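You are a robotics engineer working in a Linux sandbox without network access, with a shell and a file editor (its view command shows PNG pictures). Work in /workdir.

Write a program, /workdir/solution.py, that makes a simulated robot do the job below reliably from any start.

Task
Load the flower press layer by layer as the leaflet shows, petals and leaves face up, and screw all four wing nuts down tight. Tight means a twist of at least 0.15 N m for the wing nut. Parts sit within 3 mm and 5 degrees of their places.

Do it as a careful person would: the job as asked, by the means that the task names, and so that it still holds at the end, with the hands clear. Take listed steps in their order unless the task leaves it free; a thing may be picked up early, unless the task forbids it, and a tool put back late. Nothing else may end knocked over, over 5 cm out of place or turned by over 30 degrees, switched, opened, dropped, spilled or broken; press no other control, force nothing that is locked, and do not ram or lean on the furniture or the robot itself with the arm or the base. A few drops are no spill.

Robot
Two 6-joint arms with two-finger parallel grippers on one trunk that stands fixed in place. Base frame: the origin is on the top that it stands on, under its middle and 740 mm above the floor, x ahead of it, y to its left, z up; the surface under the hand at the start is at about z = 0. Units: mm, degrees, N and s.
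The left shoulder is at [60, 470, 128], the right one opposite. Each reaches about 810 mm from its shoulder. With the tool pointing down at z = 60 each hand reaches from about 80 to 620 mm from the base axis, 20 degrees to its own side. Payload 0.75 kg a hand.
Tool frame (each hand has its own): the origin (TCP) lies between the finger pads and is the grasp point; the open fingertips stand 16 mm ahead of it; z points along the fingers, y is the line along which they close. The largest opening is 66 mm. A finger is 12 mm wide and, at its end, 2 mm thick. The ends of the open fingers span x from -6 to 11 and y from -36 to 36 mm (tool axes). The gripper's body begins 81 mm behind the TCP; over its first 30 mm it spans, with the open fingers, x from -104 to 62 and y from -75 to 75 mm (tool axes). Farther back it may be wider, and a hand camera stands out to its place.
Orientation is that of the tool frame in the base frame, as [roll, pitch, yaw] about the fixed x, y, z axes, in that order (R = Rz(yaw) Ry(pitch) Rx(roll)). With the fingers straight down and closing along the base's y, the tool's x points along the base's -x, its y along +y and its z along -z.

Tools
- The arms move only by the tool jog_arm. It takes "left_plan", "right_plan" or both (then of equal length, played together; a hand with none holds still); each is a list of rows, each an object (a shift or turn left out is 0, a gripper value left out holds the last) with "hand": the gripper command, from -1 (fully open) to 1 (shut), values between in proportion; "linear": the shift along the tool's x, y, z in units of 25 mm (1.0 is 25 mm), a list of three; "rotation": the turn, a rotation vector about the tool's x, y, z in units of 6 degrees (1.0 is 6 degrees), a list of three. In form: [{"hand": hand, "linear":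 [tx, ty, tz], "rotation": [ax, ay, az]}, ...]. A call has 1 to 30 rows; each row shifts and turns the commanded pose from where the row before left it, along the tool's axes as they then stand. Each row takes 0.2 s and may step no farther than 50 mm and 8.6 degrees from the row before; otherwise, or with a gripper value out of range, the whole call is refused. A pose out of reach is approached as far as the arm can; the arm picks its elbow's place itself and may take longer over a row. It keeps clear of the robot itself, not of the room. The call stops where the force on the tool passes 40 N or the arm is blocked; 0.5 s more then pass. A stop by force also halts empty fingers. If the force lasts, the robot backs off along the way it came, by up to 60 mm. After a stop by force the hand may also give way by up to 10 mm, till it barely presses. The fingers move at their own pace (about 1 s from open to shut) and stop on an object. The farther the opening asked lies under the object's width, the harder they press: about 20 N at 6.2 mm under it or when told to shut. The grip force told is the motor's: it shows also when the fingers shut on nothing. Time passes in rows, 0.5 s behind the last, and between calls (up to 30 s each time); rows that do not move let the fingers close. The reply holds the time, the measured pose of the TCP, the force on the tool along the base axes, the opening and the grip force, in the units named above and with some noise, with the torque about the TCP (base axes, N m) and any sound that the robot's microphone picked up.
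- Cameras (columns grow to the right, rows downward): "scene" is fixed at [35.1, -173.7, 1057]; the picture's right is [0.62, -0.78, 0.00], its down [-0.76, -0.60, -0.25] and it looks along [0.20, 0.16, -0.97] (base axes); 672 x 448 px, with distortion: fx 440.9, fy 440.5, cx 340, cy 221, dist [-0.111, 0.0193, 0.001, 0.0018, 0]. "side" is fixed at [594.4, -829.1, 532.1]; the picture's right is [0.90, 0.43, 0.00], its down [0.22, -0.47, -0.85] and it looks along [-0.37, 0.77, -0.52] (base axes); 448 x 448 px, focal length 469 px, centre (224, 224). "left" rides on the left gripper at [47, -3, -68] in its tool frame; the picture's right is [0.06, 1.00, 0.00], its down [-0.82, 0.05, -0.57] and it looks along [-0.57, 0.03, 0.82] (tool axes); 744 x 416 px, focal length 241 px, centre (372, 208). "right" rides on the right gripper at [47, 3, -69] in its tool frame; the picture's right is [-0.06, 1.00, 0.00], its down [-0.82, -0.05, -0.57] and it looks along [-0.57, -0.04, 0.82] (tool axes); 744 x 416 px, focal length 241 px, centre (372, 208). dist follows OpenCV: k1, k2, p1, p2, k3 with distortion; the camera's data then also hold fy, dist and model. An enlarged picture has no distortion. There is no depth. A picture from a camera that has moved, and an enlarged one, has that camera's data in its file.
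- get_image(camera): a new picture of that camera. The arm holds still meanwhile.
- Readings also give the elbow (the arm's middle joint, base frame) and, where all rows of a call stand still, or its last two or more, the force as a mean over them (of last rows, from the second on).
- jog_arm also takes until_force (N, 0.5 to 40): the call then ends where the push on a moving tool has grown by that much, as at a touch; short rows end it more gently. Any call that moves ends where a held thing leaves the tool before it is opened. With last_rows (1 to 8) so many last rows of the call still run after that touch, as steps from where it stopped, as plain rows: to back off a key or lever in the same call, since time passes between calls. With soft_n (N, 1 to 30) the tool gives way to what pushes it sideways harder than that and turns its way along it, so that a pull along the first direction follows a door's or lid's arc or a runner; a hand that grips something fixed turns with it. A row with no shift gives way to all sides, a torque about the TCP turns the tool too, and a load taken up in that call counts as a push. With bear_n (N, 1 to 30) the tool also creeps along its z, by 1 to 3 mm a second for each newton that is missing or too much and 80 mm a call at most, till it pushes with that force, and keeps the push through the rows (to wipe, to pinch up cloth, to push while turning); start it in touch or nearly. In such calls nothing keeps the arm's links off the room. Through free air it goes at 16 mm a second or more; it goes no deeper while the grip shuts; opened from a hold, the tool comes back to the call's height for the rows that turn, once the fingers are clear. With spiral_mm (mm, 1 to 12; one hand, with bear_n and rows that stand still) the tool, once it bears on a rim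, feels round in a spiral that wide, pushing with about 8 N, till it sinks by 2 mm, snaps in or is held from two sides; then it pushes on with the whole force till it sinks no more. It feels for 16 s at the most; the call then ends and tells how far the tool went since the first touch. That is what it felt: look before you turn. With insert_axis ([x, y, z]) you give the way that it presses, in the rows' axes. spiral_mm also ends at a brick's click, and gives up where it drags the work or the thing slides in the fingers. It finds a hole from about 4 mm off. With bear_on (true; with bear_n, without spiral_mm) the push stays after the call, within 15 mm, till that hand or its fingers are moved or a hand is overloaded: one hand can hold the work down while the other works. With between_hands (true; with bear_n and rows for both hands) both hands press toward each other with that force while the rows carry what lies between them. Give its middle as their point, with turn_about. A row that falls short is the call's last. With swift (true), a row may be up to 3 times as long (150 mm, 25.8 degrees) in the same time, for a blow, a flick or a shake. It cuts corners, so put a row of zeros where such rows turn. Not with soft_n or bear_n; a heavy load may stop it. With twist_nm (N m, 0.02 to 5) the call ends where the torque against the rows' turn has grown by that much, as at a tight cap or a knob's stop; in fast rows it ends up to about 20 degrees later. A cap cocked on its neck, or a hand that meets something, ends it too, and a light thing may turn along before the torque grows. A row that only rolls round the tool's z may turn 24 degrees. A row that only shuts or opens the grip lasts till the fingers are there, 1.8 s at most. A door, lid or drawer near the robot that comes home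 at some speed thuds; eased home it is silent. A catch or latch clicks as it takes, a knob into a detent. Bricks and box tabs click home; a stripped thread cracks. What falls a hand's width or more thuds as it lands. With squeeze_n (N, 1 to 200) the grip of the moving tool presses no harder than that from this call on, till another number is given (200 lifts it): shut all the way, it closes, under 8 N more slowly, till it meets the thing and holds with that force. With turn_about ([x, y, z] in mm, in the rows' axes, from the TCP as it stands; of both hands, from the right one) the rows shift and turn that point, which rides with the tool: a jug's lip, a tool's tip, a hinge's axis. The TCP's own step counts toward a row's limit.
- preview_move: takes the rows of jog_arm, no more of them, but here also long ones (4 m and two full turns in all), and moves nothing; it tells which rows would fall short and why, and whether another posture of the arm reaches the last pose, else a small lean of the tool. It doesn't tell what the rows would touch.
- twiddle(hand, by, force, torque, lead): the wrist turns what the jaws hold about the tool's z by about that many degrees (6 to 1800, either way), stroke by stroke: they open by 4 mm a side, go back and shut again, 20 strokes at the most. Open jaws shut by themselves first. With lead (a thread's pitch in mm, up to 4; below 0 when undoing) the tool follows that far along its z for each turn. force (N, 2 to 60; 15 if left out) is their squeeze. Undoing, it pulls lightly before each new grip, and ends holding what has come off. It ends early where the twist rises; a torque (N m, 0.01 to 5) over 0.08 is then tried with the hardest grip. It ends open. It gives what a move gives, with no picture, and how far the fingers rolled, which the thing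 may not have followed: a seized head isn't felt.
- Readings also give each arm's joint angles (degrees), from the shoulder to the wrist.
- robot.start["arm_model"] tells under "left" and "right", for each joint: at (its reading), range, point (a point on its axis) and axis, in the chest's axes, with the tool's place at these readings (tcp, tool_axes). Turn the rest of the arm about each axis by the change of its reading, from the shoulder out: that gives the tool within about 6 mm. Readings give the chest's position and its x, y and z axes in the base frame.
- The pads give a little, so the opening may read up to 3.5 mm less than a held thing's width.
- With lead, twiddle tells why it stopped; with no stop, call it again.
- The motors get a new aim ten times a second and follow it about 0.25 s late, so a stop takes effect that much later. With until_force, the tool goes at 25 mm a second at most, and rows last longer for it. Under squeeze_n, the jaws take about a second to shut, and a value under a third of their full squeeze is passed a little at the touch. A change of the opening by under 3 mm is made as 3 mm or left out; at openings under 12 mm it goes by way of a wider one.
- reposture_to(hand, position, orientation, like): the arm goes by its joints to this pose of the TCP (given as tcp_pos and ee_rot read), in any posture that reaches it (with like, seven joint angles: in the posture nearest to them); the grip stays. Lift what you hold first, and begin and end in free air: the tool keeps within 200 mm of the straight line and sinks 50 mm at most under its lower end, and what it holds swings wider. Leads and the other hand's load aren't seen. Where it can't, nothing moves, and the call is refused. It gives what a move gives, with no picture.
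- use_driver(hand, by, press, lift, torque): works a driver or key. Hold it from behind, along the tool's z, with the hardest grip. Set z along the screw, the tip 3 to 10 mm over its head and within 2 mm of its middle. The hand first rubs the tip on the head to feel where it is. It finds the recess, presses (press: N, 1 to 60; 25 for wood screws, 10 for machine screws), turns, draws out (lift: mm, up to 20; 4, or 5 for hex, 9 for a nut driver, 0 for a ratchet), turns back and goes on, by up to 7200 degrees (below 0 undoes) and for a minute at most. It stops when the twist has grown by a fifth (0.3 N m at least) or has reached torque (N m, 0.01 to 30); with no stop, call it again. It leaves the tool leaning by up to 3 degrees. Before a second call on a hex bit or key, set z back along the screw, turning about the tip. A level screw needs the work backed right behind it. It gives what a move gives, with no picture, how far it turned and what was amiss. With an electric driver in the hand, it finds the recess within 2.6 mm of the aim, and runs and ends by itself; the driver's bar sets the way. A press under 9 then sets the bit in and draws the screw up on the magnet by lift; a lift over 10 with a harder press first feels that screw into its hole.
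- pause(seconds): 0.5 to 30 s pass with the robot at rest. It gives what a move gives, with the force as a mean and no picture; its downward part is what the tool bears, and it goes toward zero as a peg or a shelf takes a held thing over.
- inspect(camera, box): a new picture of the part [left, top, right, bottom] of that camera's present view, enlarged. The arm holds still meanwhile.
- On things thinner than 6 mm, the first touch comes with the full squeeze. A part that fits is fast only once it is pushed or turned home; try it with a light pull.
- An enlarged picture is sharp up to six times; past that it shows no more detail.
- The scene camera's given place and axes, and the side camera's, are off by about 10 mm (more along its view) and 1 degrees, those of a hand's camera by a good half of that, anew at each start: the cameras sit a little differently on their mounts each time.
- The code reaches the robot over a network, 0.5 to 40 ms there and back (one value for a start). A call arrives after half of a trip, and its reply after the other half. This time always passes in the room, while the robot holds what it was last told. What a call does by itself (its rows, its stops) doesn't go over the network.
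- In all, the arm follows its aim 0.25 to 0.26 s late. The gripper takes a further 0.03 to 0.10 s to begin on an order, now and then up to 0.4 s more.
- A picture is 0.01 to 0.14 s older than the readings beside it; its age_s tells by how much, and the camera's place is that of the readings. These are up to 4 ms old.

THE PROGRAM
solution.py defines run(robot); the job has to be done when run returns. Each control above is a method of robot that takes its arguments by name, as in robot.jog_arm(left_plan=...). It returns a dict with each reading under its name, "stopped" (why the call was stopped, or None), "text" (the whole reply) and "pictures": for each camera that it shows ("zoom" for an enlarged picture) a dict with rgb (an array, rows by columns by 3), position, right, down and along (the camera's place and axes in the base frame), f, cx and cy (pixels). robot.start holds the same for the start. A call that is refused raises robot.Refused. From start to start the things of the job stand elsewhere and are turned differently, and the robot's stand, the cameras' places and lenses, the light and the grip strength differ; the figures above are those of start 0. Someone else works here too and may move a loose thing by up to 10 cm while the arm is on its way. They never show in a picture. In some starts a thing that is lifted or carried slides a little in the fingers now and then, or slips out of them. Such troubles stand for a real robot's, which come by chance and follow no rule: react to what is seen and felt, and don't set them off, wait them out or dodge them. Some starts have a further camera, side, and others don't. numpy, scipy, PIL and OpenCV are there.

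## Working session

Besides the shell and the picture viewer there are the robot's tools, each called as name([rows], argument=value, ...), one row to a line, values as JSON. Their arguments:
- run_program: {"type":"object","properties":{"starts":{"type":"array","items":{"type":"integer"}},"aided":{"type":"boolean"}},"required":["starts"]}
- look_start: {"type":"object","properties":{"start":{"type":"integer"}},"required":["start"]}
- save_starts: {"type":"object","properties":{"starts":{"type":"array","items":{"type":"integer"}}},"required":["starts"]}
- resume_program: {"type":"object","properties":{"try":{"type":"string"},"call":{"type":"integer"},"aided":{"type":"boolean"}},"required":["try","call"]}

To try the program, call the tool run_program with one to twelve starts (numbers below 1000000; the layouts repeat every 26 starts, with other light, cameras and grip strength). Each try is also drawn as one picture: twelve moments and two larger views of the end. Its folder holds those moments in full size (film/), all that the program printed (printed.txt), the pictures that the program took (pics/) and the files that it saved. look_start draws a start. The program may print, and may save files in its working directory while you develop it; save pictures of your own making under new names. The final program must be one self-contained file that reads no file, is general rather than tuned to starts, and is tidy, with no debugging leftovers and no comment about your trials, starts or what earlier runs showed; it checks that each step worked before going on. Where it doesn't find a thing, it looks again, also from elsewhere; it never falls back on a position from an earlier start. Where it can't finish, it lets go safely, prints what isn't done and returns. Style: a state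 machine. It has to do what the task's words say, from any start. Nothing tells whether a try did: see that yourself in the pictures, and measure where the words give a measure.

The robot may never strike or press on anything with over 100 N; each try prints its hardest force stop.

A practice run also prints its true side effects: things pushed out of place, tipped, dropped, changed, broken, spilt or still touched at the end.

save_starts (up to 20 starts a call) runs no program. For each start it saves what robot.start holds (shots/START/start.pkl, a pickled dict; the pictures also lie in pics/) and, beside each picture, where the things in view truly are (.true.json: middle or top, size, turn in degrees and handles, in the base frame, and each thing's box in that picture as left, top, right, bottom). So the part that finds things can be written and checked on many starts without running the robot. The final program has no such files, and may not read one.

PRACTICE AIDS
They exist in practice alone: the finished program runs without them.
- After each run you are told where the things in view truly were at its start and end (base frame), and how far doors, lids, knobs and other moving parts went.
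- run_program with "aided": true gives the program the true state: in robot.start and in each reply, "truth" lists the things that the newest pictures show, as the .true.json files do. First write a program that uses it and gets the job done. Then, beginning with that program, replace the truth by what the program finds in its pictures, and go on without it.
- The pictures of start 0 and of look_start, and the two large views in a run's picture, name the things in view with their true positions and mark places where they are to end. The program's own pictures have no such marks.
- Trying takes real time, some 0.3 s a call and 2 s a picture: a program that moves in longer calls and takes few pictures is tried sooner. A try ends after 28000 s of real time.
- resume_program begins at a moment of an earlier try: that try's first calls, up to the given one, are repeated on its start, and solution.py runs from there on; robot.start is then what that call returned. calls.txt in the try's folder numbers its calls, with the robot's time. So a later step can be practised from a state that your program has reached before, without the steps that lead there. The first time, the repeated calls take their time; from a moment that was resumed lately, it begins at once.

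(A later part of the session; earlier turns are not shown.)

```bash
cd /workdir; cat src/f_find.py src/g_plan.py
```

```text
# ---------------------------------------------------------------------------
# Finding things in a picture
# ---------------------------------------------------------------------------
def outline_points(outline, pitch):
    """Points along a convex outline about the origin, with their outward normals."""
    outline = outline[np.argsort(np.arctan2(outline[:, 1], outline[:, 0]))]
    points, normals = [], []
    for first, last in zip(outline, np.roll(outline, -1, axis=0)):
        length = np.linalg.norm(last - first)
        count = max(1, round(length / pitch))
        points += [first + (last - first) * (k + 0.5) / count for k in range(count)]
        normals += [np.arctan2(first[0] - last[0], last[1] - first[1]) / DEG] * count
    return np.array(points), np.array(normals)


def hunt(shot, outline, z, blur, warm, count):
    """The likeliest level poses of an outline at a height, anywhere in a picture.
    With warm, only edges count that are warmer in colour on their inside."""
    cell, size, border, step = 2.5, 320, 36, 5
    corner = shot.point(np.flip(shot.clear.shape) / 2, z)[:2] - size * cell / 2
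    colours, seen = shot.top_view(corner, (size, size), cell, z)
    seen = cv2.erode(seen.astype(np.float32), np.ones((3, 3)))
    slopes = np.gradient(cv2.GaussianBlur(colours, (0, 0), 0.6), axis=(0, 1))
    if warm:
        slopes = [slope[..., 1:2] - slope[..., :1] for slope in slopes]
    width = 2 * round(blur / cell) + 1
    edges = []
    for c, s in circle(1, 360 // step).astype(np.float32):
        across, along = c * slopes[0] + s * slopes[1], c * slopes[1] - s * slopes[0]
        strength = np.maximum(across[..., 0], 0) if warm else np.linalg.norm(across, axis=2)
        strength = np.maximum(strength - 1.5 * np.linalg.norm(along, axis=2), 0) * seen
        strength = cv2.dilate(strength / (strength + 0.04), np.ones((width, width)))
        edges.append(cv2.blur(strength, (width, width)) * seen)
    points, normals = outline_points(outline, 9)
    inner = size - 2 * border
    yaws = np.arange(0, 180, step)
    scores = np.zeros((len(yaws), inner, inner), np.float32)
    for score, yaw in zip(scores, yaws):
        cells = np.rint(points @ turn(2, yaw)[:2, :2].T / cell).astype(int) + border
        for (i, j), normal in zip(cells, normals):
            score += edges[round((normal + yaw) / step) % len(edges)][i:i + inner, j:j + inner]
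    best, poses = scores.max(0) / len(points), []
    while len(poses) < count and best.max() > 0.25:
        i, j = np.unravel_index(best.argmax(), best.shape)
        poses.append(level(*(corner + (np.array([i, j]) + border) * cell), 0, yaws[scores[:, i, j].argmax()]))
        cv2.circle(best, (int(j), int(i)), round(40 / cell), 0, -1)
    return poses


def best_fit(fits, enough=0.9):
    """The best of some fits, which are made only till one is good enough."""
    best = None
    for fit in fits:
        if best is None or fit.score > best.score:
            best = fit
        if best.score > enough:
            break
    return best


def fit_wood(shot, shape, guess, telling, rough):
    """Fits the press or the board, whose telling solids have to show. With rough,
    the camera may be off by several degrees."""
    def attempt(x, z):
        doubt = (20, 10, 4, 8) if rough else (8, 2, 0.7, 5)
        fit = Fit(shot, shape, guess @ shift(x, 0, z), 10, 5, doubt, warm=True)
        fit = Fit(shot, shape, fit.pose, 4, 2, doubt)
        fit.score = fit.score and min(fit.score, fit.share(telling) + 0.1)
        return fit

    return best_fit((attempt(x, z) for z in (0, -14, 14)[:1 + 2 * rough] for x in (0, -8, 8)), 0.85)


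def specks(shot, things):
    """The kinds and places of small things on the mat: collars are of brass, wing nuts of steel."""
    covered = off_mat(shot) & shot.clear
    for thing in things:
        covered &= 1 - shot.silhouette(thing.shape, thing.pose, shot.focal / 100)
    covered = cv2.morphologyEx(cv2.morphologyEx(covered, cv2.MORPH_OPEN, disc(1)), cv2.MORPH_CLOSE, disc(3))
    count, labels, boxes, middles = cv2.connectedComponentsWithStats(covered)
    yellowness = (shot.colours - colour_of_mat(shot)) @ [0, 1, -1]
    for label in range(1, count):
        left, top, width, height, area = boxes[label]
        point = shot.point(middles[label], 6)
        scale = carry(inverse(shot.camera), point)[2] / shot.focal
        whole = shot.clear[max(0, top - 8):top + height + 8, max(0, left - 8):left + width + 8].all()
        if whole and 70 < area * scale ** 2 < 900 and max(width, height) * scale < 50:
            yellow = np.percentile(yellowness[labels == label], 70)
            if not 0.15 < yellow < 0.5:
                yield COLLAR if yellow > 0.3 else NUT, point


def fit_small_part(shot, kind, point):
    """Fits a collar or wing nut at a point, however it lies. A lying collar has so
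    plain an outline that it fits a standing one too, so it counts for less."""
    def attempt(guess):
        turns = kind is NUT or tilt_of(guess) > 0
        doubt = (4, 1.5, 7 if tilt_of(guess) else 0.5, 12 if turns else 0.1)
        fit = Fit(shot, kind.shape, shift(*point[:2]) @ guess, 5, 15 * turns, doubt)
        fit.score -= 0.2 * (kind is COLLAR and turns)
        return fit

    rests = [(8, 0), (9, DROOP)] if kind is NUT else [(4.5, 0)]
    guesses = [turn(2, yaw) for yaw in range(0, 180, 30 if kind is NUT else 180)]
    guesses += [turn(2, heading) @ lying(kind, -middle, droop) for middle, droop in rests for heading in range(0, 360, 30)]
    return best_fit(map(attempt, guesses), 0.85)


def colour_of_mat(shot):
    return np.median(shot.colours[(off_mat(shot) == 0) & (shot.clear > 0)], axis=0)


def tints(shot, view, points, mat):
    """How much redder, lighter and bluer than the mat some points of a thing are."""
    points = carry(view, points)
    colours = shot.sample(shot.pixels(points)[None])[0][shot.shows(points)] - mat
    return colours - colours[:, [1]] * [1, 0, 1]


def kind_of_sheet(fit, mat):
    """Tells the sheets apart by the tint of their border, and by whether petals or leaves show."""
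    border = tints(fit.shot, fit.view, at_height(outline_points(SHEET * 0.88, 5)[0], 3), mat)
    middle = tints(fit.shot, fit.view, lattice(3, (3, -50, 50, -12, 12), (3, -50, 50, -12, 12)), mat)
    if min(len(border), len(middle)) < 20:
        return None
    red, light, blue = np.median(border, axis=0)
    if (np.linalg.norm(middle[:, ::2] - [red, blue], axis=1) > 0.12).mean() > 0.25:
        known = {PINK: (0.43, 0.07), GREEN: (0.13, -0.17), WHITE: (0.25, 0.02)}
    else:
        known = {CARD: (0.46, -0.31), PAD: (0.24, 0.05)} if light < -0.05 else {CARD: (0.46, -0.31)}
    miss, kind = min(((apart(tint, (red, blue)), kind) for kind, tint in known.items()), key=lambda pair: pair[0])
    return kind if miss < 0.13 else None


# ---------------------------------------------------------------------------
# Choosing among ways to do a thing, and where the press should stand
# ---------------------------------------------------------------------------
PLANK_EDGE, SHEET_EDGE = (at_height(np.vstack([outline, outline_points(outline, 12)[0]]), 0) for outline in (PLANK, SHEET))


def easiest(options, effort, limit=80):
    """Of options (bias, choice), the choice with the least bias plus effort."""
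    least, best = limit, None
    for bias, choice in sorted(options, key=lambda option: option[0]):
        if bias >= least:
            break
        cost = bias + effort(choice)
        if cost < least:
            least, best = cost, choice
    if best is None:
        raise Trouble("there is no room for the hand")
    return best


def awkwardness(pose, with_left, margin=0):
    """By how many mm the press stands too far for exact work, or too near the mast."""
    studs = carry(pose, at_height(STUDS, 0))
    cost = (max(0, max(apart(stud, SHOULDERS["right"]) for stud in studs) - 515 + margin)
            + 3 * max(0, 170 + margin - min(apart(stud, MAST) for stud in studs)))
    if with_left:
        cost += min(strain_of_laying(pose @ turn(2, flip), margin) for flip in (0, 180))
    return cost


def strain_of_laying(seat, margin):
    """How far the left wrist would be too far out, too twisted or too near the mast in laying a sheet."""
    reach = carry(seat, [75, 0, 0]) - SHOULDERS["left"]
    return (max(0, np.hypot(*reach[:2]) - 520 + margin)
            + 2 * max(0, abs(wrap(yaw_of(seat) - bearing(reach))) - 142 + margin)
            + 3 * max(0, 70 + margin - apart(carry(seat, [170, 0, 0]), MAST)))


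class Pull:
    """One stud is pulled straight to a point, and the press trails it."""

    TRAIL = 126.0

    def __init__(self, pose, number, station):
        self.number = number
        self.start, self.end = (carry(place, [*STUDS[number], 0]) for place in (pose, station))
        way, length = self.end - self.start, apart(self.start, self.end)
        first = wrap(bearing(self.start - pose[:3, 3]) - bearing(way))
        self.path = []
        for share in np.linspace(0, 1, 2 + int(length / 15))[1:]:
            angle = 2 * np.arctan(np.tan(first * DEG / 2) * np.exp(-share * length / self.TRAIL)) / DEG
            self.path.append(level(*(self.start + way * share), yaw_of(pose) + angle - first) @ shift(*-STUDS[number]))
        self.length, self.arm, self.grip = length, None, None

    def choose_grip(self, arms, height):
        """Returns the effort of the best grip. The stud only holds if the fingers close along the pull."""
        grips = [(arm, pinch(height, bearing(self.end - self.start) + side, lean, 4), abs(lean) / 10)
                 for arm in arms for side in (90, -90) for lean in (0, 20, -20)]
        efforts = [bias + max(arm.effort(shift(*point) @ grip, floor=STUD_TOP + 1) for point in (self.start, self.end))
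                   for arm, grip, bias in grips]
        self.arm, self.grip, _ = grips[np.argmin(efforts)]
        return min(efforts)


def plan_drag(press, arms, parts, stuck, with_left):
    """The best pulls that take the press to a better place, and the parts in their
    way or close to that place. Parts that are stuck cannot be taken away."""
    room, plans, options = arms[0].room, {}, []

    def clearance(pose):
        return room.at(room.space, carry(pose, PLANK_EDGE)).min()

    def badness(pose):
        return awkwardness(pose, with_left, 10) + sum(max(0, 60 - distance(part, [pose])) for part in stuck)

    margin, present = min(16, clearance(press.pose) - 1), badness(press.pose)
    for x, y, swing in itertools.product(range(180, 361, 15), range(-200, 21, 15), range(-90, 91, 15)):
        station = level(x, y, 0, yaw_of(press.pose) + swing)
        cost = badness(station)
        if cost < present - 5 and clearance(station) > margin:
            cost += max(0, 45 - room.at(room.space, carry(station, at_height(STUDS, 0))).min())
            options += [(cost + apart(station, press.pose) / 30 + abs(swing) / 15, (station, k)) for k in range(4)]

    def effort(option):
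        station, number = option
        pulls = [Pull(press.pose, number, station)]
        while len(pulls) < 3:
            pull = max((Pull(pulls[-1].path[-1], k, station) for k in range(4)), key=lambda pull: pull.length)
            if pull.length < 10:
                break
            pulls.append(pull)
        path = [pose for pull in pulls for pose in pull.path]
        if (pulls[0].length < 10 or min(map(clearance, path)) < margin
                or any(distance(part, path) < min(8, distance(part, [press.pose])) for part in stuck)):
            return np.inf
        plans[id(option)] = pulls, [part for part in parts if part not in stuck
                                    and (distance(part, path) < 18 or distance(part, path[-1:]) < 40)]
        return (sum(2 + pull.choose_grip(arms, press.top + 15) / 3 for pull in pulls)
                + 3 * len(plans[id(option)][1]) + max(0, awkwardness(path[-1], with_left) - awkwardness(station, with_left)))

    return plans[id(easiest(options, effort, 300))]


def distance(part, path):
    """How near a part is to the press on a path."""
    edge = PLANK_EDGE if part.kind is BOARD else SHEET_EDGE if part.kind in SHEETS else part.shape.corners
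    points = carry(part.pose, edge)
    return min(np.maximum(abs(carry(inverse(pose), points)[:, :2]) - PLANK[1], 0).sum(1).min() for pose in path)
```

```bash
cd /workdir; sed -n 1,400p src/h_job.py
```

```text
# ---------------------------------------------------------------------------
# The job
# ---------------------------------------------------------------------------
SURE = 0.6
PARKING = {"left": shift(335, 470, 260) @ pointing_down(0), "right": shift(290, -520, 260) @ pointing_down(0)}
LOOKOUTS = {"left": [(160, 120), (290, 120), (420, 120), (420, 340), (480, 470), (290, 370), (190, 320)],
            "right": [(280, -170), (250, 50), (440, 20), (450, -170), (450, -400), (280, -400), (110, -330), (110, -130)]}
FREE_FIELD = (186, 0, 558, 208)
WRIST_ROLL = np.array([0, 0, 0, 0, 0, 1.0])
TIGHT = 0.35  # N m; well over what is asked, since the reading includes the wrist's friction
SLIP = 40  # degrees that the fingers slip on a tight nut before they meet its wings


class State(enum.Enum):
    PREPARE = enum.auto()
    CHOOSE = enum.auto()
    FIND_PRESS = enum.auto()
    CALIBRATE = enum.auto()
    SURVEY = enum.auto()
    MOVE_PRESS = enum.auto()
    MAKE_ROOM = enum.auto()
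    SIGHT_PRESS = enum.auto()
    LAY_LAYER = enum.auto()
    FETCH_PART = enum.auto()
    CHECK_STUD = enum.auto()
    SET_COLLAR = enum.auto()
    START_NUT = enum.auto()
    RUN_DOWN = enum.auto()
    TIGHTEN = enum.auto()
    RECOVER = enum.auto()
    FINISH = enum.auto()
    DONE = enum.auto()


class Job:
    """A state machine. Each state is the method of its name and returns the next
    state; a step that does not work raises Trouble, which leads to RECOVER."""

    def __init__(self, robot):
        self.robot, self.room, self.press, self.parts = robot, Room(), Press(), []
        self.left, self.right = Arm(robot, "left", self.room), Arm(robot, "right", self.room)
        self.arm = self.right
        self.calibration = Calibration([self.left.body, self.right.body])
        self.calibrated, self.surveyed, self.mat = set(), set(), {}
        self.press_found, self.sighted_by, self.stud_checked = False, None, True
        self.drags_left, self.choices, self.troubles = 10, Counter(), Counter()
        self.tight = set()
        self.attempts, self.lost_at = [], None
        self.state = State.PREPARE

    def run(self):
        while self.state is not State.DONE:
            try:
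                self.state = getattr(self, self.state.name.lower())()
            except (Trouble, self.robot.Refused) as trouble:
                print(f"{self.state.name}: {trouble}")
                self.troubles[self.press.progress] += 1
                self.state = State.DONE if self.state is State.FINISH else State.RECOVER

    @property
    def setbacks(self):
        """How many troubles there have been with the present step."""
        return self.troubles[self.press.progress]

    # -- The states ---------------------------------------------------------

    def prepare(self):
        """Parks the arms, and finds from the fingers how each camera sits."""
        for arm in (self.right, self.left):
            arm.opening = 40
            arm.travel(PARKING[arm.side])
            shot = arm.shoot(box=(272, 104, 472, 216))
            shot.clear[3:-3, 3:-3] = 1
            fit = Fit(shot, fingers(arm.gap), arm.tool, 10, 0, (8, 8, 0.6, 0.6))
            fit = Fit(shot, fingers(arm.gap), fit.pose, 2, 0, (8, 8, 0.6, 0.6))
            if fit.score > 0.7:
                self.calibration.add(arm.body, fit, False)
            arm.grip(OPEN)
        return State.CHOOSE

    def choose(self):
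        """Takes the first thing that is still to be done."""
        press = self.press
        self.mind()
        self.choices[press.progress] += 1
        if self.choices[press.progress] > 70:
            return State.FINISH
        if not self.press_found:
            return State.FIND_PRESS
        sheets_left = press.wanted in SHEETS
        misplaced = self.drags_left and not press.collars and awkwardness(press.pose, sheets_left) > (
            25 if press.layers else 8)
        with_left = sheets_left and (press.pose[1, 3] > 0 or not misplaced)
        for arm in [self.right] + [self.left] * bool(with_left):
            if arm not in self.surveyed:
                self.use(arm)
                return State.SURVEY if arm in self.calibrated else State.CALIBRATE
        hemmed_in = [] if misplaced or press.collars else self.hemmed_in()
        if any(self.can_grip(part) for part in hemmed_in):
            return State.MAKE_ROOM
        if misplaced or (hemmed_in and self.drags_left):
            return State.MOVE_PRESS
        self.use(self.left if sheets_left else self.right)
        if press.wanted in LEAFLET:
            return State.LAY_LAYER if self.sighted_by is self.arm else State.SIGHT_PRESS
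        if press.loose:
            return State.RUN_DOWN
        if press.wanted:
            if not self.stud_checked:
                return State.CHECK_STUD
            part = self.next_part()
            if part.lies or tilt_of(self.choose_grip(part)) < 179:
                return State.FETCH_PART
            return State.SET_COLLAR if part.kind is COLLAR else State.START_NUT
        return State.TIGHTEN if len(self.tight) < 4 else State.FINISH

    def find_press(self):
        """Looks for the press where it was last, and then all over the table."""
        press = self.press
        places = [] if press.pose is None else [(self.arm, press.pose[:2, 3])]
        for arm, place in places + [(self.right, place) for place in self.lookouts("right")]:
            self.use(arm)
            rough = arm not in self.calibrated
            guesses = hunt(self.overlook(place), PLANK, press.top - 7, 7, True, 3)
            if press.pose is not None:
                guesses = [guess @ turn(2, 180 * (abs(wrap(yaw_of(guess) - yaw_of(press.pose))) > 90))
                           for guess in guesses]
            for guess in guesses:
                shot = arm.shoot_at(press.shape, guess, 30)
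                fit = fit_wood(shot, press.shape, guess, [0, 1] if press.collars else range(2, 6), rough)
                if press.wanted is BOARD:
                    closed = fit_wood(shot, Press(LEAFLET).shape, guess, [6, 7], rough)
                    if closed.score > max(0.72, fit.score):
                        fit = closed
                        press.layers.append(BOARD)
                if fit.score > 0.72 and (press.layers or fit.score > fit_wood(shot, BOARD.shape, guess, [1], rough).score):
                    press.pose = level(*fit.pose[:2, 3], 0, yaw_of(fit.pose))
                    if not press.layers:
                        self.calibration.new_place(press.pose)
                        self.calibration.add(arm.body, fit, True)
                        press.pose = self.calibration.places[-1]
                    self.press_found, self.sighted_by = True, None
                    return State.CHOOSE
        raise Trouble("the press is not to be seen")

    def calibrate(self):
        """Looks at the bare base from the postures that tell most about the arm's errors.
        That also corrects the other arm, so what it has surveyed is out of date."""
        arm, calibration = self.arm, self.calibration
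        views = []
        for yaw, lean, distance in itertools.product(range(-180, 180, 30), (-10, 5, 20, 35), (230, 320, 420)):
            tool = arm.viewpoint(carry(self.press.pose, [0, 0, 30]), yaw, lean, distance)
            if tool[2, 3] > 130 and arm.effort(tool) < 22 and not self.room.intrusion(carry(tool, HAND_POINTS), 30):
                views.append((tool, distance))
        misses = 0
        while calibration.count(arm.body) < 8:
            views = [view for view in views if arm.solve(view[0]) is not None]
            if misses > 2 or not views:
                raise Trouble("the views of the base do not agree")
            count, base = calibration.count(arm.body), calibration.places[-1]
            gains = [calibration.gain(arm.body, arm.body.joints(tool), distance) if count > 1
                     else -abs(distance - 320) - abs(arm.body.joints(tool)[[3, 5]]).sum() for tool, distance in views]
            arm.travel(views.pop(np.argmax(gains))[0])
            shot = arm.shoot_at(BASE, base, 12 if count > 2 else 40)
            if count > 2:
                fit = Fit(shot, BASE, base, 6, 2, (6, 4, 1.5, 2))
            else:
                fit = fit_wood(shot, BASE, Fit(shot, BASE, base, 30, 8, (20, 10, 4, 8), warm=True).pose, range(2, 6), True)
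            if fit.score > 0.72:
                calibration.add(arm.body, fit, True)
            misses += calibration.count(arm.body) <= count
        self.press.pose = calibration.places[-1]
        self.calibrated.add(arm)
        self.surveyed.clear()
        self.room.forget()
        return State.CHOOSE

    def survey(self):
        """Finds the parts on this arm's side, and where the table is free."""
        arm = self.arm
        others = [part for part in self.parts if (part.kind in SHEETS) == (arm is self.right)]
        shots, found = [], []
        for place in self.lookouts(arm.side):
            shots.append(self.overlook(place))
            if arm is self.left:
                self.find_sheets(shots[-1], found)
            else:
                self.find_board(shots[-1], found)
                self.find_small_parts(shots[-1], found)
        self.parts = others + found
        for shot in shots:
            self.room.carve(shot, [self.press] + [part for part in self.parts if part.on_table])
        self.room.build()
        self.surveyed.add(arm)
        return State.CHOOSE

    def move_press(self):
        """Pulls the press by a stud toward where the arms work well, after clearing its way."""
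        press = self.press
        arms = [arm for arm in (self.right, self.left) if arm in self.calibrated]
        parts = [part for part in self.parts if part.on_table]
        stuck = [part for part in parts if part.kind in SHEETS or not self.can_grip(part)]
        self.mind()
        try:
            pulls, blocking = plan_drag(press, arms, parts, stuck, press.wanted in SHEETS)
        except Trouble:
            self.drags_left = 0
            return State.CHOOSE
        if blocking:
            self.use(self.right)
            self.set_aside(blocking[0], [pose for pull in pulls for pose in pull.path])
            return State.CHOOSE
        pull, arm = pulls[0], pulls[0].arm
        self.use(arm)
        self.drags_left -= 1

        def on_stud(height):
            return shift(*press.stud(pull.number)[:2, 3], height) @ pull.grip

        arm.opening = 26
        arm.travel(on_stud(STUD_TOP - press.top + 20))
        for slack in (8, 2, 2):
            self.sight(slack)
            if slack > 2 or apart(arm.tool, on_stud(0)) > 1.2:
                arm.settle(on_stud(STUD_TOP - press.top), 0.8)
        self.go_down(on_stud(0))
        arm.grip(0, squeeze_n=200)
        if arm.gap < 3:
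            raise Trouble("the fingers missed the stud")
        self.press_found, held = False, arm.tool
        way = pull.end - pull.start
        for share in np.r_[np.linspace(0, 1, 2 + int(pull.length / 25))[1:], 1, 1]:
            trailing = arm.goal[:3, 3] - arm.tool[:3, 3]
            if np.linalg.norm(trailing) > 35 or arm.send(arm.line(shift(*(way * share + 0.8 * trailing)) @ held, 12)):
                break
        press.pose = Pull(press.pose, pull.number, shift(*(arm.tool - held)[:2, 3]) @ press.pose).path[-1]
        arm.play([arm.joints - arm.lag] * 2)
        arm.grip(26)
        arm.rise(130)
        return State.CHOOSE

    def make_room(self):
        """Takes a part away from beside the press while the hand still gets at it."""
        self.use(self.right)
        self.set_aside(next(part for part in self.hemmed_in() if self.can_grip(part)), [self.press.pose])
        return State.CHOOSE

    def sight_press(self):
        """Measures the press from the posture in which the next layer will be laid,
        and counts that layer if it is there already."""
        arm, press, kind = self.arm, self.press, self.press.wanted
        arm.opening = kind.opening
        arm.travel(self.seat(layer_grip(kind)) @ shift(z=STUD_TOP + 28) @ layer_grip(kind))
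        bottom = press.top
        fit = self.spot(kind.shape, press.pose @ shift(z=bottom), 5, (2, 1.5, 1, 2), 2)
        if fit.score > SURE and (fit.share([1]) > 0.4 if kind is BOARD else kind_of_sheet(fit, self.mat[arm]) is kind):
            press.layers.append(kind)
        self.sight(5)
        place = press.pose @ shift(z=bottom)
        if press.top > bottom and np.linalg.norm(to_twist(inverse(place) @ fit.pose)[:3]) > 3.5:
            press.layers.pop()
        if press.top > bottom:
            self.parts = [part for part in self.parts if apart(part.pose, place) > 20]
        elif any(apart(part.pose, place) < 5 for part in self.parts):
            raise Trouble(f"the {kind.name} does not lie in its place")
        self.sighted_by = arm if (press.wanted in SHEETS) == (kind in SHEETS) else None
        return State.CHOOSE

    def lay_layer(self):
        """Takes the next sheet or the board, and lets it down between or over the studs."""
        arm, press, kind = self.arm, self.press, self.press.wanted
        part = self.next_part()
        grip = self.choose_grip(part)
        seat, self.sighted_by = self.seat(grip), None
        self.pick(part, grip)
        over = seat @ shift(z=STUD_TOP + 30)
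        if kind is not BOARD:
            arm.travel(easiest([(0, over @ shift(y=side) @ grip) for side in (-100, 100)],
                               lambda tool: arm.effort(tool) + apart(tool, arm.tool) / 50))
            self.check_load()
            fit = self.spot(press.shape, press.pose, 5, (3, 2, 0.7, 2), 2)
            if fit.score < 0.45 or apart(fit.pose, press.pose) > 3.5:
                raise Trouble("the press is not where it was")
        arm.travel(over @ grip)
        for _ in range(3):
            self.line_up(seat @ shift(z=STUD_TOP + 8), grip)
            if self.thread(seat @ shift(z=STUD_TOP - 10)):
                break
            arm.rise(arm.tool[2, 3] + 25, 8)
        else:
            raise Trouble(f"the {kind.name} catches on the studs")
        jut = -carry(inverse(arm.hold), finger_points(arm.gap))[:, 2].min()
        self.go_down(seat @ shift(z=press.top + (-2 if kind is BOARD else 1.5 + max(0, jut))) @ inverse(arm.hold), 6)
        if kind is BOARD:
            tips = Shape([stud(place, press.top + BOARD.height) for place in STUDS], [], board_solids(press.top))
            shot = arm.shoot_at(tips, seat, 10)
            if best_fit(Fit(shot, tips, seat, slack, 0, (2, 2, 1, 1)) for slack in (0, 3)).score < 0.45:
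                raise Trouble("the studs do not show through the board")
        self.let_go(seat @ shift(z=press.top))
        arm.lift_off()
        return State.SIGHT_PRESS

    def fetch_part(self):
        """Brings the next collar or nut to where, and as, it can be taken from straight above."""
        self.set_aside(self.next_part(), [self.press.pose])
        return State.CHOOSE

    def check_stud(self):
        """Looks whether the collar or nut that was last in the hand is on its stud after all."""
        arm, foot = self.arm, self.press.stud(self.press.free_stud)
        arm.opening = OPEN
        tools = [(abs(wrap(yaw - 50 * self.setbacks)) / 10, shift(*foot[:2, 3]) @ pinch(STUD_TOP + 30, yaw, 0, 0))
                 for yaw in range(0, 360, 15)]
        arm.travel(easiest(tools, arm.effort))
        self.sight(10)
        self.count_part()
        self.stud_checked = True
        return State.CHOOSE

    def set_collar(self):
        """Lets a collar down over a stud."""
        arm, press = self.arm, self.press
        part, number = self.next_part(), press.free_stud
        self.pick(part, self.choose_grip(part))
        for _ in range(3):
            foot, tool = self.hold_over(number, 0)
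            arm.lower(shift(z=press.top + 4 - STUD_TOP - 6) @ tool, 4)
            self.check_load()
            middle = carry(inverse(foot) @ arm.carried, UP * 4.5)
            if apart(middle, UP) < 3 and middle[2] < STUD_TOP - 1:
                break
            arm.rise(arm.tool[2, 3] + 25, 8)
        else:
            raise Trouble("the collar catches on the stud")
        self.let_go(foot @ shift(z=press.top))
        self.parts.remove(part)
        arm.rise(110)
        if not self.count_part():
            raise Trouble("the collar is not on its stud")
        return State.CHOOSE

    def start_nut(self):
        """Sets an upright nut on a stud and turns it till the thread has taken it."""
        arm, press = self.arm, self.press
        part, number = self.next_part(), press.free_stud
        self.pick(part, self.choose_grip(part))
        for _ in range(3):
            foot, tool = self.hold_over(number, -130)
            self.go_down(shift(z=-10) @ tool, 3)
            self.roll(160, 12)
            place = foot @ shift(z=STUD_TOP - 2)
            fit = self.spot_nut(number)
            if fit.score > SURE and apart(fit.pose, place) < 2.5 and fit.pose[2, 3] < place[2, 3] + 2:
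                break
            stopped = arm.send(arm.line(shift(z=30) @ arm.goal, 6))
            if stopped or not arm.holds:
                break
        else:
            raise Trouble("the nut does not take the thread")
        press.add(number, place)
        self.parts.remove(part)
        self.let_go(place)
        return State.RUN_DOWN

    def run_down(self):
        """Spins a nut down, in half turns, till it is close over its collar."""
        arm = self.arm
        self.reach_nut(self.press.loose[0], 8)
        for stroke in range(9):
            if stroke:
                self.roll(-20, 22)
            arm.grip(0, squeeze_n=200)
            stopped = arm.gap > 15.5 or self.roll(160, 18 if stroke < 6 else 9, twist_nm=0.1)
            arm.grip(NUT.opening)
            if stopped:
                break
        self.press.loose.pop(0)
        arm.rise(125)
        return State.CHOOSE

    def tighten(self):
        """Gives a nut one slow stroke. The nuts take turns, crosswise, till none gives any more."""
        arm, press = self.arm, self.press
        number = next(iter(press.nuts))
        self.reach_nut(number, 4.5)
        arm.grip(0, squeeze_n=200)
        if not 9 < arm.gap < 15.5:
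            raise Trouble("the fingers are not on the nut")
        first = arm.joints[5]
        while arm.aim[5] < 160 and arm.torque[2] < TIGHT:
            self.roll(arm.aim[5] + (2 if arm.torque[2] > 0.2 else 5), 5)
        tight = arm.torque[2] >= TIGHT
        self.tight = self.tight | {number} if tight and arm.joints[5] - first < SLIP + 20 else set()
        if tight:
            press.nuts[number] = press.nuts.pop(number)
        self.roll(arm.joints[5] - 2, 5)
        arm.grip(NUT.opening)
        arm.rise(125)
```

```bash
cd /workdir; sed -n 401,800p src/h_job.py; cat dev/h.py dev/hook.py
```

```text
        return State.CHOOSE

    def recover(self):
        """Puts back what the hand holds, and has everything looked for anew."""
        if self.setbacks > 8:
            return State.FINISH
        if self.arm.load and not self.arm.holds:
            self.lost_at = self.arm.carried[:2, 3]
        self.press_found, self.stud_checked = False, self.press.wanted in LEAFLET
        self.surveyed.discard(self.arm)
        self.empty_hand()
        return State.CHOOSE

    def finish(self):
        press = self.press
        missing = [f"the {kind.name} is not laid" for kind in LEAFLET[len(press.layers):]]
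        missing += [f"{4 - len(done)} {what}" for done, what in (
            (press.collars, "collars are not on"), (self.tight, "wing nuts are not tight")) if len(done) < 4]
        print("Not done: " + "; ".join(missing) if missing else "The press is loaded and screwed down.")
        self.empty_hand()
        self.mind()
        self.arm.travel(PARKING[self.arm.side])
        return State.DONE

    # -- Looking ------------------------------------------------------------

    def use(self, arm):
        """Only one arm is over the work at a time."""
        if arm is not self.arm:
            self.arm.travel(PARKING[self.arm.side])
            self.arm = arm

    def mind(self, but=None, press=None):
        """Has the hand keep clear of the press and of all parts but one."""
        things = self.parts + [press or self.press] * (self.press.pose is not None)
        self.room.furnish([thing for thing in things if thing is not but])

    def lookouts(self, side):
        """The places to look at, first where a part was lost; they shift after each trouble."""
        places = [self.lost_at] * (self.lost_at is not None and side == self.arm.side) + LOOKOUTS[side]
        return places + carry(turn(2, 137 * self.setbacks), [50 * (self.setbacks > 1), 0, 0])[:2]

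    def overlook(self, place):
        """A picture of the table around a place."""
        arm = self.arm
        arm.opening = OPEN
        options = [(abs(lean - 4) + abs(yaw) / 4 + (400 - distance) / 5, (yaw, lean, distance))
                   for yaw in range(-90, 91, 15) for lean in range(-20, 41, 6) for distance in (400, 350)]

        def effort(view):
            tool = arm.viewpoint(np.r_[place, 0], *view)
            return 2 * arm.effort(tool) + self.room.intrusion(carry(tool, HAND_POINTS), 30)

        arm.travel(arm.viewpoint(np.r_[place, 0], *easiest(options, effort, 300)))
        return arm.shoot(box=FREE_FIELD)

    def find_sheets(self, shot, found):
        self.mat[self.arm] = colour_of_mat(shot)
        rests = [(RACK_TOP, 2, 0.7)] + [(0, 2, 0.7), (RACK_TOP / 2, 8, 10)] * (self.setbacks > 0)
        for z, play, tilt in rests:
            for guess in hunt(shot, SHEET, z + 3, 2.5, False, 12):
                if all(apart(guess, thing.pose) > 25 for thing in found + [self.press]):
                    fit = Fit(shot, CARD.shape, guess @ shift(z=z), 4, 4, (4, play, tilt, 4))
                    kind = fit.score > 0.75 and kind_of_sheet(fit, self.mat[self.arm])
                    if kind and shot.shows(carry(fit.view, kind.shape.corners)).mean() > 0.7:
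                        found.append(Part(kind, fit.pose))

    def find_board(self, shot, found):
        if BOARD not in self.press.layers + [part.kind for part in found]:
            for guess in hunt(shot, PLANK, 8, 5, True, 3):
                if apart(guess, self.press.pose) > 60:
                    fit = fit_wood(shot, BOARD.shape, guess, [1], False)
                    if fit.score > 0.72:
                        found.append(Part(BOARD, levelled(fit.pose)))
                        return

    def find_small_parts(self, shot, found):
        for kind, point in specks(shot, [self.press] + [part for part in found if part.kind is BOARD]):
            if all(apart(point, part.pose) > 20 for part in found):
                fit = fit_small_part(self.arm.shoot_at(NUT.shape, shift(*point), 15), kind, point)
                if fit.score > 0.5:
                    found.append(Part(kind, fit.pose))

    def spot(self, shape, pose, slack, doubt, slack_yaw):
        """Fits a thing near where it should be, in an enlarged picture."""
        arm = self.arm
        shot = arm.shoot_at(shape, pose, 8 + slack)
        if arm.load:
            shot.cover(arm.load.shape, arm.carried, 2)
        return best_fit((Fit(shot, shape, pose, slack * share, slack_yaw * share, doubt) for share in (1, 0.4, 0)), 0.8)

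    def sight(self, slack):
        """Measures anew where the press stands."""
        fit = self.spot(self.press.shape, self.press.pose, slack, (3, 2, 0.7, 3), slack / 2)
        if fit.score < 0.5:
            raise Trouble("the press is not where it was")
        self.press.pose = levelled(fit.pose, STUD_TOP)

    def spot_stud(self, number):
        """The pose of a stud's foot, from its tip near the place that the whole press has given."""
        press, foot = self.press, self.press.stud(number)
        floor = press.top + COLLAR.height * (number in press.collars)
        tip = Shape([stud((0, 0), floor - 3)], [(circle(2.05, 16), STUD_TOP)], [prism(circle(20), 0, floor)])
        fit = self.spot(tip, foot, 2, (1.5, 0.1, 0.1, 0.1), 0)
        return levelled(fit.pose, STUD_TOP) if fit.score > 0.5 and apart(fit.pose, foot) < 1.5 else foot

    def spot_nut(self, number):
        """Fits the nut on a stud, however it is turned. Till it is run down, it may sit aslant."""
        press, foot = self.press, self.press.stud(number)
        down = number in press.nuts and number not in press.loose
        heights = np.linspace(press.top + COLLAR.height + 0.5, STUD_TOP - 2, 3)[::1 if down else -1]
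        shot = self.arm.shoot_at(NUT.shape, foot @ shift(z=heights[1]), 10)
        return best_fit((Fit(shot, NUT.shape, foot @ level(0, 0, z, yaw), 3, 10, (2, 1, 0.5 if down else 5, 10))
                         for z in heights for yaw in range(0, 180, 20)), 0.85)

    def count_part(self):
        """Counts the collar or nut that goes on next if it is seen on its stud, and tells whether it is."""
        press, number = self.press, self.press.free_stud
        if press.wanted is COLLAR:
            place = press.stud(number) @ shift(z=press.top)
            fit = self.spot(COLLAR.shape, place, 3, (2, 2, 0.5, 0.1), 0)
        else:
            place = press.stud(number) @ shift(z=STUD_TOP - 2)
            fit = self.spot_nut(number)
        if fit.score < SURE or apart(fit.pose, place) > 3 or abs(fit.pose[2, 3] - place[2, 3]) > 4:
            return False
        press.add(number, levelled(fit.pose))
        return True

    def check_load(self):
        """Measures how the load sits in the fingers; returns how far it has shifted there."""
        arm, shape = self.arm, self.arm.load.shape
        shot = arm.shoot_at(shape, arm.carried, 14)
        pivot = arm.tool @ shift(4, 0, FINGERTIP - 4)
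        round_one = arm.load.kind is COLLAR
        fits = (Fit(shot, shape, pivot @ shift(x=slide) @ turn(1, pitch) @ inverse(pivot) @ arm.carried,
                    3, 0 if round_one else 3, (2, 2, 3, 0.1 if round_one else 3))
                for slide in (0, -6, 6) for pitch in (0, -8, 8, -16, 16, -26, 26))
        fit = next(fits)
        if fit.score < 0.8:
            fit = max(fit, best_fit(fits), key=lambda other: other.score + 0.15 * (other is fit))
        if fit.score < 0.5 or not arm.holds:
            raise Trouble(f"the {arm.load.kind.name} is not in the fingers as it should be")
        shifted = np.linalg.norm(carry(fit.pose, shape.corners) - carry(arm.carried, shape.corners), axis=1).max()
        arm.hold = inverse(arm.tool) @ fit.pose
        return shifted

    # -- Handling -----------------------------------------------------------

    def next_part(self):
        """The part to take next: one that was lost, else an upright one, and the nearest to the press."""
        parts = [part for part in self.parts if part.kind is self.press.wanted]
        if not parts:
            raise Trouble(f"no {self.press.wanted.name} is to be seen")
        if self.lost_at is not None:
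            return min(parts, key=lambda part: apart(part.pose, self.lost_at))
        return min(parts, key=lambda part: (sum(apart(tool, part.pose) < 30 for tool in self.attempts),
                                            part.lies, apart(part.pose, self.press.pose)))

    def seat(self, grip):
        """The press's pose, turned end for end if the arm lays a layer in this grip better so."""
        return easiest([(0, self.press.pose @ turn(2, flip)) for flip in (0, 180)], lambda seat: max(
            self.arm.effort(seat @ shift(z=z) @ grip, floor=STUD_TOP + 20)
            for z in (self.press.top + 2, STUD_TOP + 8)), 150)

    def choose_grip(self, part, press=None, limit=None):
        """The best grip on a part: the left hand's on a sheet, the right hand's on the rest."""
        arm = self.left if part.kind in SHEETS else self.right
        self.mind(part, press)
        floor = 0 if part.on_table else Room.CLUTTER

        def effort(grip):
            tool = part.frame @ grip
            failed = sum(apart(tool, other) < 20 and abs(tool - other)[:3, :3].max() < 0.15 for other in self.attempts)
            return arm.effort(tool, part.opening, floor) + 30 * failed

        return easiest(part.grips, effort, limit or 80 + 30 * self.setbacks)

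    def can_grip(self, part, press=None):
        try:
            return self.choose_grip(part, press, 55) is not None
        except Trouble:
            return False

    def hemmed_in(self):
        """The parts from which the loaded press would keep the hand."""
        loaded = Press(LEAFLET, self.press.pose)
        return [part for part in self.parts if part.on_table and distance(part, [loaded.pose]) < 60
                and not self.can_grip(part, self.press if part.kind in SHEETS else loaded)]

    def go_down(self, tool, pace=9, exact=False):
        stopped = (self.arm.creep if exact else self.arm.lower)(tool, pace)
        if stopped:
            raise Trouble(stopped)

    def pick(self, part, grip):
        """Homes in on a part by sight, grips it and lifts it a little. The tool's pose
        is kept among the attempts till the part has been delivered."""
        arm, kind = self.arm, part.kind
        self.attempts.append(part.frame @ grip)
        hover = np.ptp(carry(part.pose, part.shape.corners)[:, 2]) - carry(grip, [4, 0, FINGERTIP])[2] + 11
        tilt, yaw = (4 if tilt_of(part.pose) > 2 else 1), (0 if kind is COLLAR and not part.lies else 1)
        arm.opening = part.opening
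        arm.travel(arm.over(shift(z=hover) @ part.frame @ grip, 42))
        for attempt in range(5):
            slack = 3 if attempt else 10
            fit = self.spot(part.shape, part.pose, slack, (slack / 2.5 + 1, 2, tilt, 0.1 + 4 * yaw), 0.7 * slack * yaw)
            if fit.score < SURE:
                raise Trouble(f"the {kind.name} is not where it was")
            part.pose = fit.pose
            miss = carry(inverse(arm.tool), (shift(z=hover) @ part.frame @ grip)[:3, 3])
            if attempt and abs(miss[1]) < 1.2 and np.linalg.norm(miss) < 3:
                break
            arm.settle(shift(z=hover) @ part.frame @ grip, 0.8)
        self.attempts[-1] = part.frame @ grip
        self.go_down(self.attempts[-1], 7, exact=True)
        arm.ease()
        arm.grip(0, squeeze_n=6 if part.lies else kind.squeeze)
        arm.load, arm.hold, arm.width = part, inverse(arm.tool) @ part.pose, arm.gap
        if not arm.holds:
            raise Trouble(f"the fingers missed the {kind.name}")
        arm.rise(arm.tool[2, 3] + 14, 8)
        self.check_load()
        self.lost_at = None

    def let_go(self, pose):
        """Opens the fingers on a part that should come to rest in a pose."""
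        arm, part = self.arm, self.arm.load
        arm.grip(min(part.opening, arm.gap + 14))
        part.pose, arm.load = pose, None
        self.attempts.pop()

    def set_aside(self, part, path):
        """Takes a part to a roomy spot off the press's path. A lying one is stood up there
        if the grip allows it; if not, it is laid so that the next grip will."""
        arm, kind = self.arm, part.kind
        grip = self.choose_grip(part)
        swing, then = 0, grip if kind is BOARD else upright_grip(kind, 0, 0)
        if part.lies and not part.droop and np.allclose(grip, tipping_grip(kind)):
            swing = 70
        elif part.lies:
            swing, then = part.droop, tipping_grip(kind)
        load = np.vstack([carry(inverse(part.frame @ grip) @ part.pose, part.shape.corners), finger_points(0)])
        put = grounded(turn(1, -swing) @ grip, load)
        frame = easiest(self.free_spots(part, path),
                        lambda frame: sum(arm.effort(frame @ way, part.opening) for way in (put, then)))
        self.pick(part, grip)
        arm.travel(shift(z=30) @ frame @ put)
        self.check_load()
        tool = grounded(frame @ put, np.vstack([carry(arm.hold, part.shape.corners), finger_points(arm.gap)]))
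        arm.settle(shift(z=15) @ tool, 2)
        self.go_down(tool, 6, exact=True)
        self.let_go(arm.carried)
        arm.play(arm.line(arm.goal @ shift(z=-25), 15))
        arm.opening = OPEN
        arm.play(arm.line(arm.goal @ shift(z=-35), 15))
        if kind is not BOARD:
            point = carry(part.pose, part.shape.corners).mean(0)
            shot = arm.shoot_at(NUT.shape, shift(*point), 35)
            near = [speck for seen, speck in specks(shot, []) if seen is kind and apart(speck, point) < 35]
            fit = best_fit((fit_small_part(shot, kind, place) for place in [point] + near), 0.75)
            if fit.score < SURE:
                raise Trouble(f"the {kind.name} has not stayed where it was put")
            part.pose = fit.pose

    def free_spots(self, part, path):
        """Places on the table for a part, each with a bias against the far ones."""
        room = 115 if part.kind is BOARD else 50
        others = [other for other in self.parts if other is not part]
        for reach, heading in itertools.product(range(260, 441, 30), range(-30, 80, 6)):
            spot = (shift(*SHOULDERS["right"][:2]) @ turn(2, heading) @ shift(reach))[:3, 3]
            if (self.room.at(self.room.space, spot) > room and all(apart(spot, pose) > room + 100 for pose in path)
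                    and all(apart(spot, other.pose) > room + (85 if other.kind is BOARD else 10) for other in others)):
                yield from ((apart(spot, part.pose) / 40, shift(*spot) @ turn(2, yaw)) for yaw in range(0, 360, 20))

    def hold_over(self, number, wrist):
        """Brings the collar or nut in the hand just over a stud's tip, by sight, with the wrist
        near an angle. Returns the poses of the stud's foot and of the tool."""
        arm, press = self.arm, self.press

        def over(foot, yaw, height):
            if tilt_of(pointing_down(0) @ arm.hold) > 12:
                raise Trouble(f"the {arm.load.kind.name} hangs aslant in the fingers")
            return foot @ level(0, 0, STUD_TOP + height, yaw) @ inverse(arm.hold)

        def effort(yaw):
            low = over(press.stud(number), yaw, -10)
            cost = arm.effort(low, arm.load.opening, STUD_TOP + 1)
            return cost if np.isinf(cost) else cost + abs(arm.need(low)[5] - wrist) / 8

        yaw = easiest([(0, yaw) for yaw in range(0, 360, 10)], effort)
        arm.travel(over(press.stud(number), yaw, 50))
        self.check_load()
        self.sight(10)
        arm.settle(over(press.stud(number), yaw, 32), 1)
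        self.sight(2)
        foot = self.spot_stud(number)
        self.check_load()
        arm.settle(over(foot, yaw, 6), 0.45)
        return foot, over(foot, yaw, 6)

    def empty_hand(self):
        """Puts a load back where it was taken, opens the fingers and rises."""
        arm = self.arm
        if arm.holds:
            origin = self.attempts[-1]
            arm.travel(shift(z=25) @ origin)
            arm.settle(shift(z=15) @ origin, 2)
            arm.lower(shift(z=1) @ origin, 5)
        arm.grip(arm.load.opening if arm.load else max(arm.opening, NUT.opening))
        arm.load = None
        arm.rise(140)

    def line_up(self, goal, grip):
        """Brings the layer in the hand to a pose, by sight."""
        arm = self.arm
        for attempt in range(5):
            self.check_load()
            if tilt_of(grip @ arm.hold) > 9:
                raise Trouble(f"the {arm.load.kind.name} hangs aslant in the fingers")
            corners = carry(inverse(goal) @ arm.carried, at_height(STUDS, 0))
            if attempt and np.linalg.norm(corners[:, :2] - STUDS, axis=1).max() < 0.9:
                return
            arm.settle(goal @ inverse(arm.hold), 0.5)

    def thread(self, goal):
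        """Lowers the load past the studs' tips; tells whether it went freely."""
        arm = self.arm
        stopped = arm.lower(goal @ inverse(arm.hold), 4)
        return self.check_load() < 3.5 and not stopped and arm.carried[2, 3] < goal[2, 3] + 4

    # -- Screwing -----------------------------------------------------------

    def reach_nut(self, number, height):
        """Brings the open fingers round a nut on its stud, their tips at a height over its collar."""
        arm, press = self.arm, self.press

        def around(above):
            nut = press.pose @ press.nuts[number]
            nut[2, 3] = press.pose[2, 3] + press.top + COLLAR.height
            return min((nut @ body_grip(flip, height + above) for flip in (0, 180)),
                       key=lambda tool: abs(70 + arm.body.joints(tool)[5]))

        arm.opening = NUT.opening
        arm.travel(around(50))
        self.sight(10)
        for attempt in range(4):
            fit = self.spot_nut(number)
            if fit.score < SURE or apart(fit.pose, press.stud(number)) > 4:
                if number in press.loose:
                    press.remove(number)
                raise Trouble("the nut is not to be seen on its stud")
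            press.nuts[number] = inverse(press.pose) @ levelled(fit.pose)
            if attempt and apart(arm.tool, around(0)) < 1:
                break
            if abs(arm.joints[5] - arm.need(around(25))[5]) > 15:
                self.roll(arm.need(around(25))[5], 22)
            arm.settle(around(25), 0.6)
        self.go_down(around(0), 6, exact=True)

    def roll(self, angle, step, **options):
        """Turns the wrist alone to an angle, by so many degrees a row. Returns why it stopped short, or None."""
        arm = self.arm
        way = angle - arm.aim[5]
        return arm.send(arm.aim + np.outer(np.linspace(0, way, 2 + int(abs(way) / step))[1:], WRIST_ROLL), **options)


def run(robot):
    Job(robot).run()
import pickle,os,sys,time,glob
np.set_printoptions(precision=2,suppress=True,linewidth=200)
def D(t): return t*[1,1,1,1/DEG,1/DEG,1/DEG]
class Proxy:
    """counts calls, keeps newest truth"""
    def __init__(s,r,n=0): s.r=r; s.n=n; s.start=r.start; s.Refused=r.Refused; s.truth=r.start.get('truth'); s.t=r.start.get('t',0); s.last=None
    def __getattr__(s,k):
        f=getattr(s.r,k)
        def g(**a):
            s.n+=1; x=f(**a); s.t=x.get('t',s.t); s.last=x
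            with open('log.txt','a') as o:
                sd='left' if ('left_plan' in a or a.get('hand')=='left' or a.get('camera')=='left') else 'right'
                extra=[l for l in x['text'].split('\n') if not l.startswith(('t:','left_','right_','chest','left joints','right joints','stops so far'))]
                print(s.n,k,s.t,sd,len(a.get(sd+'_plan',[])),{u:v for u,v in a.items() if not u.endswith('plan') and u not in('box','like','orientation','position','camera')},*[x.get(sd+u,'') for u in('_tcp_pos','_joint angles','_wrist_force','_torque','_finger_gap','_grip_force')],*(extra if k not in('inspect','get_image') else []),file=o)
            if x.get('truth') is not None and x.get('pictures'): s.truth=x['truth']
            if x.get('stopped') and 'held thing' not in x['stopped']: print(f'   [{s.n}] {k} stopped:',x['stopped'][:150])
            if x.get('sound') or 'ound' in x['text'].replace('round','').replace('found',''): print(f'   [{s.n}] sound:',[l for l in x['text'].split('\n') if 'ound' in l])
            return x
        return g
def _named(): return {id(v):k for k,v in globals().items() if isinstance(v,Shape) or (isinstance(v,type) and v.__module__==Shape.__module__)}
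def dump(obj,path):
    N=_named()
    class P(pickle.Pickler):
        def persistent_id(s,o):
            if isinstance(o,Proxy): return 'ROBOT'
            return N.get(id(o))
    with open(path,'wb') as f: P(f,4).dump(obj)
def load(path,robot=None):
    class U(pickle.Unpickler):
        def persistent_load(s,k): return robot if k=='ROBOT' else globals()[k]
    return U(open(path,'rb')).load()
def overlay(fit,text=''):
    im=np.ascontiguousarray(fit.shot.rgb[...,::-1]).copy()
    if fit.count>=12:
        for p,o in zip(fit.shot.pixels(carry(fit.view,fit.edges.points)),fit.hits): cv2.circle(im,tuple(np.round(p*16).astype(int)),14,(0,255,0) if o else (0,0,255),-1,cv2.LINE_AA,4)
    cv2.putText(im,f'{text} s={fit.score:.2f} n={fit.count}',(3,410),0,.6,(255,0,255),2)
    return im
def P6(T): return '(%.1f %.1f %.1f y%.1f t%.1f)'%(*T[:3,3],yaw_of(T),tilt_of(T))
def keep(robot,fit,text):
    os.makedirs('ov',exist_ok=True); cv2.imwrite(f'ov/{robot.n:04d}_{text}.jpg',overlay(fit,text))
    print(f'  [{robot.n}] {text} s={fit.score:.2f} n={fit.count} {P6(fit.pose)}')
def true_of(robot,name,pose):
    c=[t for t in robot.truth or [] if name in t['name']]
    if not c: return None
    t=min(c,key=lambda t:np.hypot(*(np.array(t['centre'][:2])-pose[:2,3])))
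    return {k:v for k,v in t.items() if k not in('box','size')}


# ======== development hooks ========
STOP_AT=None
def _named(): return {id(v):k for k,v in globals().items() if isinstance(v,(Shape,Kind)) or (isinstance(v,type) and v.__module__==Shape.__module__)}
def dump(obj,path):
    N=_named()
    class P(pickle.Pickler):
        def persistent_id(s,o):
            if isinstance(o,Proxy): return 'ROBOT'
            if isinstance(o,State): return 'State.'+o.name
            return N.get(id(o))
    import gzip
    with gzip.open(path,'wb',1) as f: P(f,4).dump(obj)
def load(path,robot=None):
    import gzip
    class U(pickle.Unpickler):
        def persistent_load(s,k): return robot if k=='ROBOT' else State[k[6:]] if k.startswith('State.') else globals()[k]
    return U(gzip.open(path,'rb')).load()
def LOG(*a):
    with open('trace.txt','a') as o: print(f'[{JOB.robot.n} {JOB.robot.t:.0f}s]',*a,file=o)
def _shape_name(sh):
    for k in (CARD,PINK,GREEN,WHITE,PAD,BOARD,COLLAR,NUT):
        if k.shape is sh: return k.name.replace(' ','_')
    return 'press' if len(sh.solids)>3 else 'stud' if len(sh.solids)==1 else 'fingers'
JOB=None
def install(job):
    global JOB; JOB=job
    os.makedirs('ov',exist_ok=True); os.makedirs('st',exist_ok=True); os.makedirs('sh',exist_ok=True)
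    best={}
    def flush():
        for (n,name),(f,who) in best.items():
            cv2.imwrite(f'ov/{n:04d}_{name}.jpg',overlay(f,f'{n} {who} {name}'))
            with open('trace.txt','a') as o: print(f'    [{n}] {who} {name} s={f.score:.2f} n={f.count} {P6(f.pose)}',getattr(f,'looks',''),file=o)
        best.clear()
    init=Fit.__init__
    def fit_init(s,shot,shape,guess,*a,**k):
        init(s,shot,shape,guess,*a,**k); key=(shot.n,_shape_name(shape))
        fr=sys._getframe(1)
        while fr.f_code.co_name in('<genexpr>','best_fit','attempt','fit_wood','spot','spot_nut'): fr=fr.f_back
        if key not in best or s.score>=best[key][0].score: best[key]=(s,fr.f_code.co_name)
    Fit.__init__=fit_init
    shoot=Arm.shoot
    def arm_shoot(a,*x,**k):
        flush(); s=shoot(a,*x,**k); s.n=job.robot.n
        with open(f'sh/{s.n:04d}.pkl','wb') as f: pickle.dump(dict(n=s.n,side=a.side,joints=s.joints,camera=s.camera,focal=s.focal,middle=s.middle,gap=a.gap,tool=a.tool,state=job.state.name,box=k.get('box'),truth=job.robot.truth,png=cv2.imencode('.jpg',s.rgb,[1,97,cv2.IMWRITE_JPEG_SAMPLING_FACTOR,cv2.IMWRITE_JPEG_SAMPLING_FACTOR_444])[1]),f)
        return s
    Arm.shoot=arm_shoot
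    creep=Arm.creep
    def arm_creep(a,tool,*x):
        n=job.robot.n; r=creep(a,tool,*x); flush(); LOG('   creep',job.robot.n-n,'calls, miss',a.tool[:3,3]-tool[:3,3]); return r
    Arm.creep=arm_creep
    def wrapstate(st):
        f=getattr(Job,st.name.lower())
        def g(self):
            flush()
            if st is not State.CHOOSE:
                LOG('==',st.name,self.arm.side,'L%d C%d N%d'%(len(self.press.layers),len(self.press.collars),len(self.press.nuts)),P6(self.press.pose) if self.press.pose is not None else '')
                dump(self,f'st/{self.robot.n:04d}_{st.name}.pkl')
                if STOP_AT and STOP_AT(self): print('stop at',st.name,self.robot.n,self.robot.t); return State.DONE
            try: return f(self)
            except Trouble as e: flush(); LOG('!! TROUBLE',e); print(f'[{self.robot.n}]',end=' '); raise
            finally:
                flush()
                if st is State.SURVEY: LOG('parts',*[f'{p.kind.name}{P6(p.pose)}' for p in self.parts if (p.kind in SHEETS)==(self.arm is self.left)])
                if st is State.CALIBRATE: LOG('misfits',np.round(self.calibration.misfits),self.arm.body.errors)
        setattr(Job,st.name.lower(),g)
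    for st in State:
        if st is not State.DONE: wrapstate(st)
RESUME=None; FIX=None
def run(robot):
    if RESUME:
        n=int(os.path.basename(RESUME)[:4]); robot=Proxy(robot,n); job=load(RESUME,robot); job.mind(); job.troubles=Counter(); job.choices=Counter(); FIX and FIX(job)
    else: robot=Proxy(robot); job=Job(robot)
    install(job); job.run(); print('calls',robot.n,'time',robot.t)
def OLD(job,trouble=0):
    job.stud_checked,job.lost_at=True,None; job.press.loose=job.loose
    for a in (job.left,job.right): a.width=58 if a.load and a.load.kind in SHEETS else 12
    job.troubles[job.press.progress]=trouble
def OLD(job,trouble=0):
    job.attempts=[job.origin] if job.arm.load else []
    job.troubles[job.press.progress]=trouble
```

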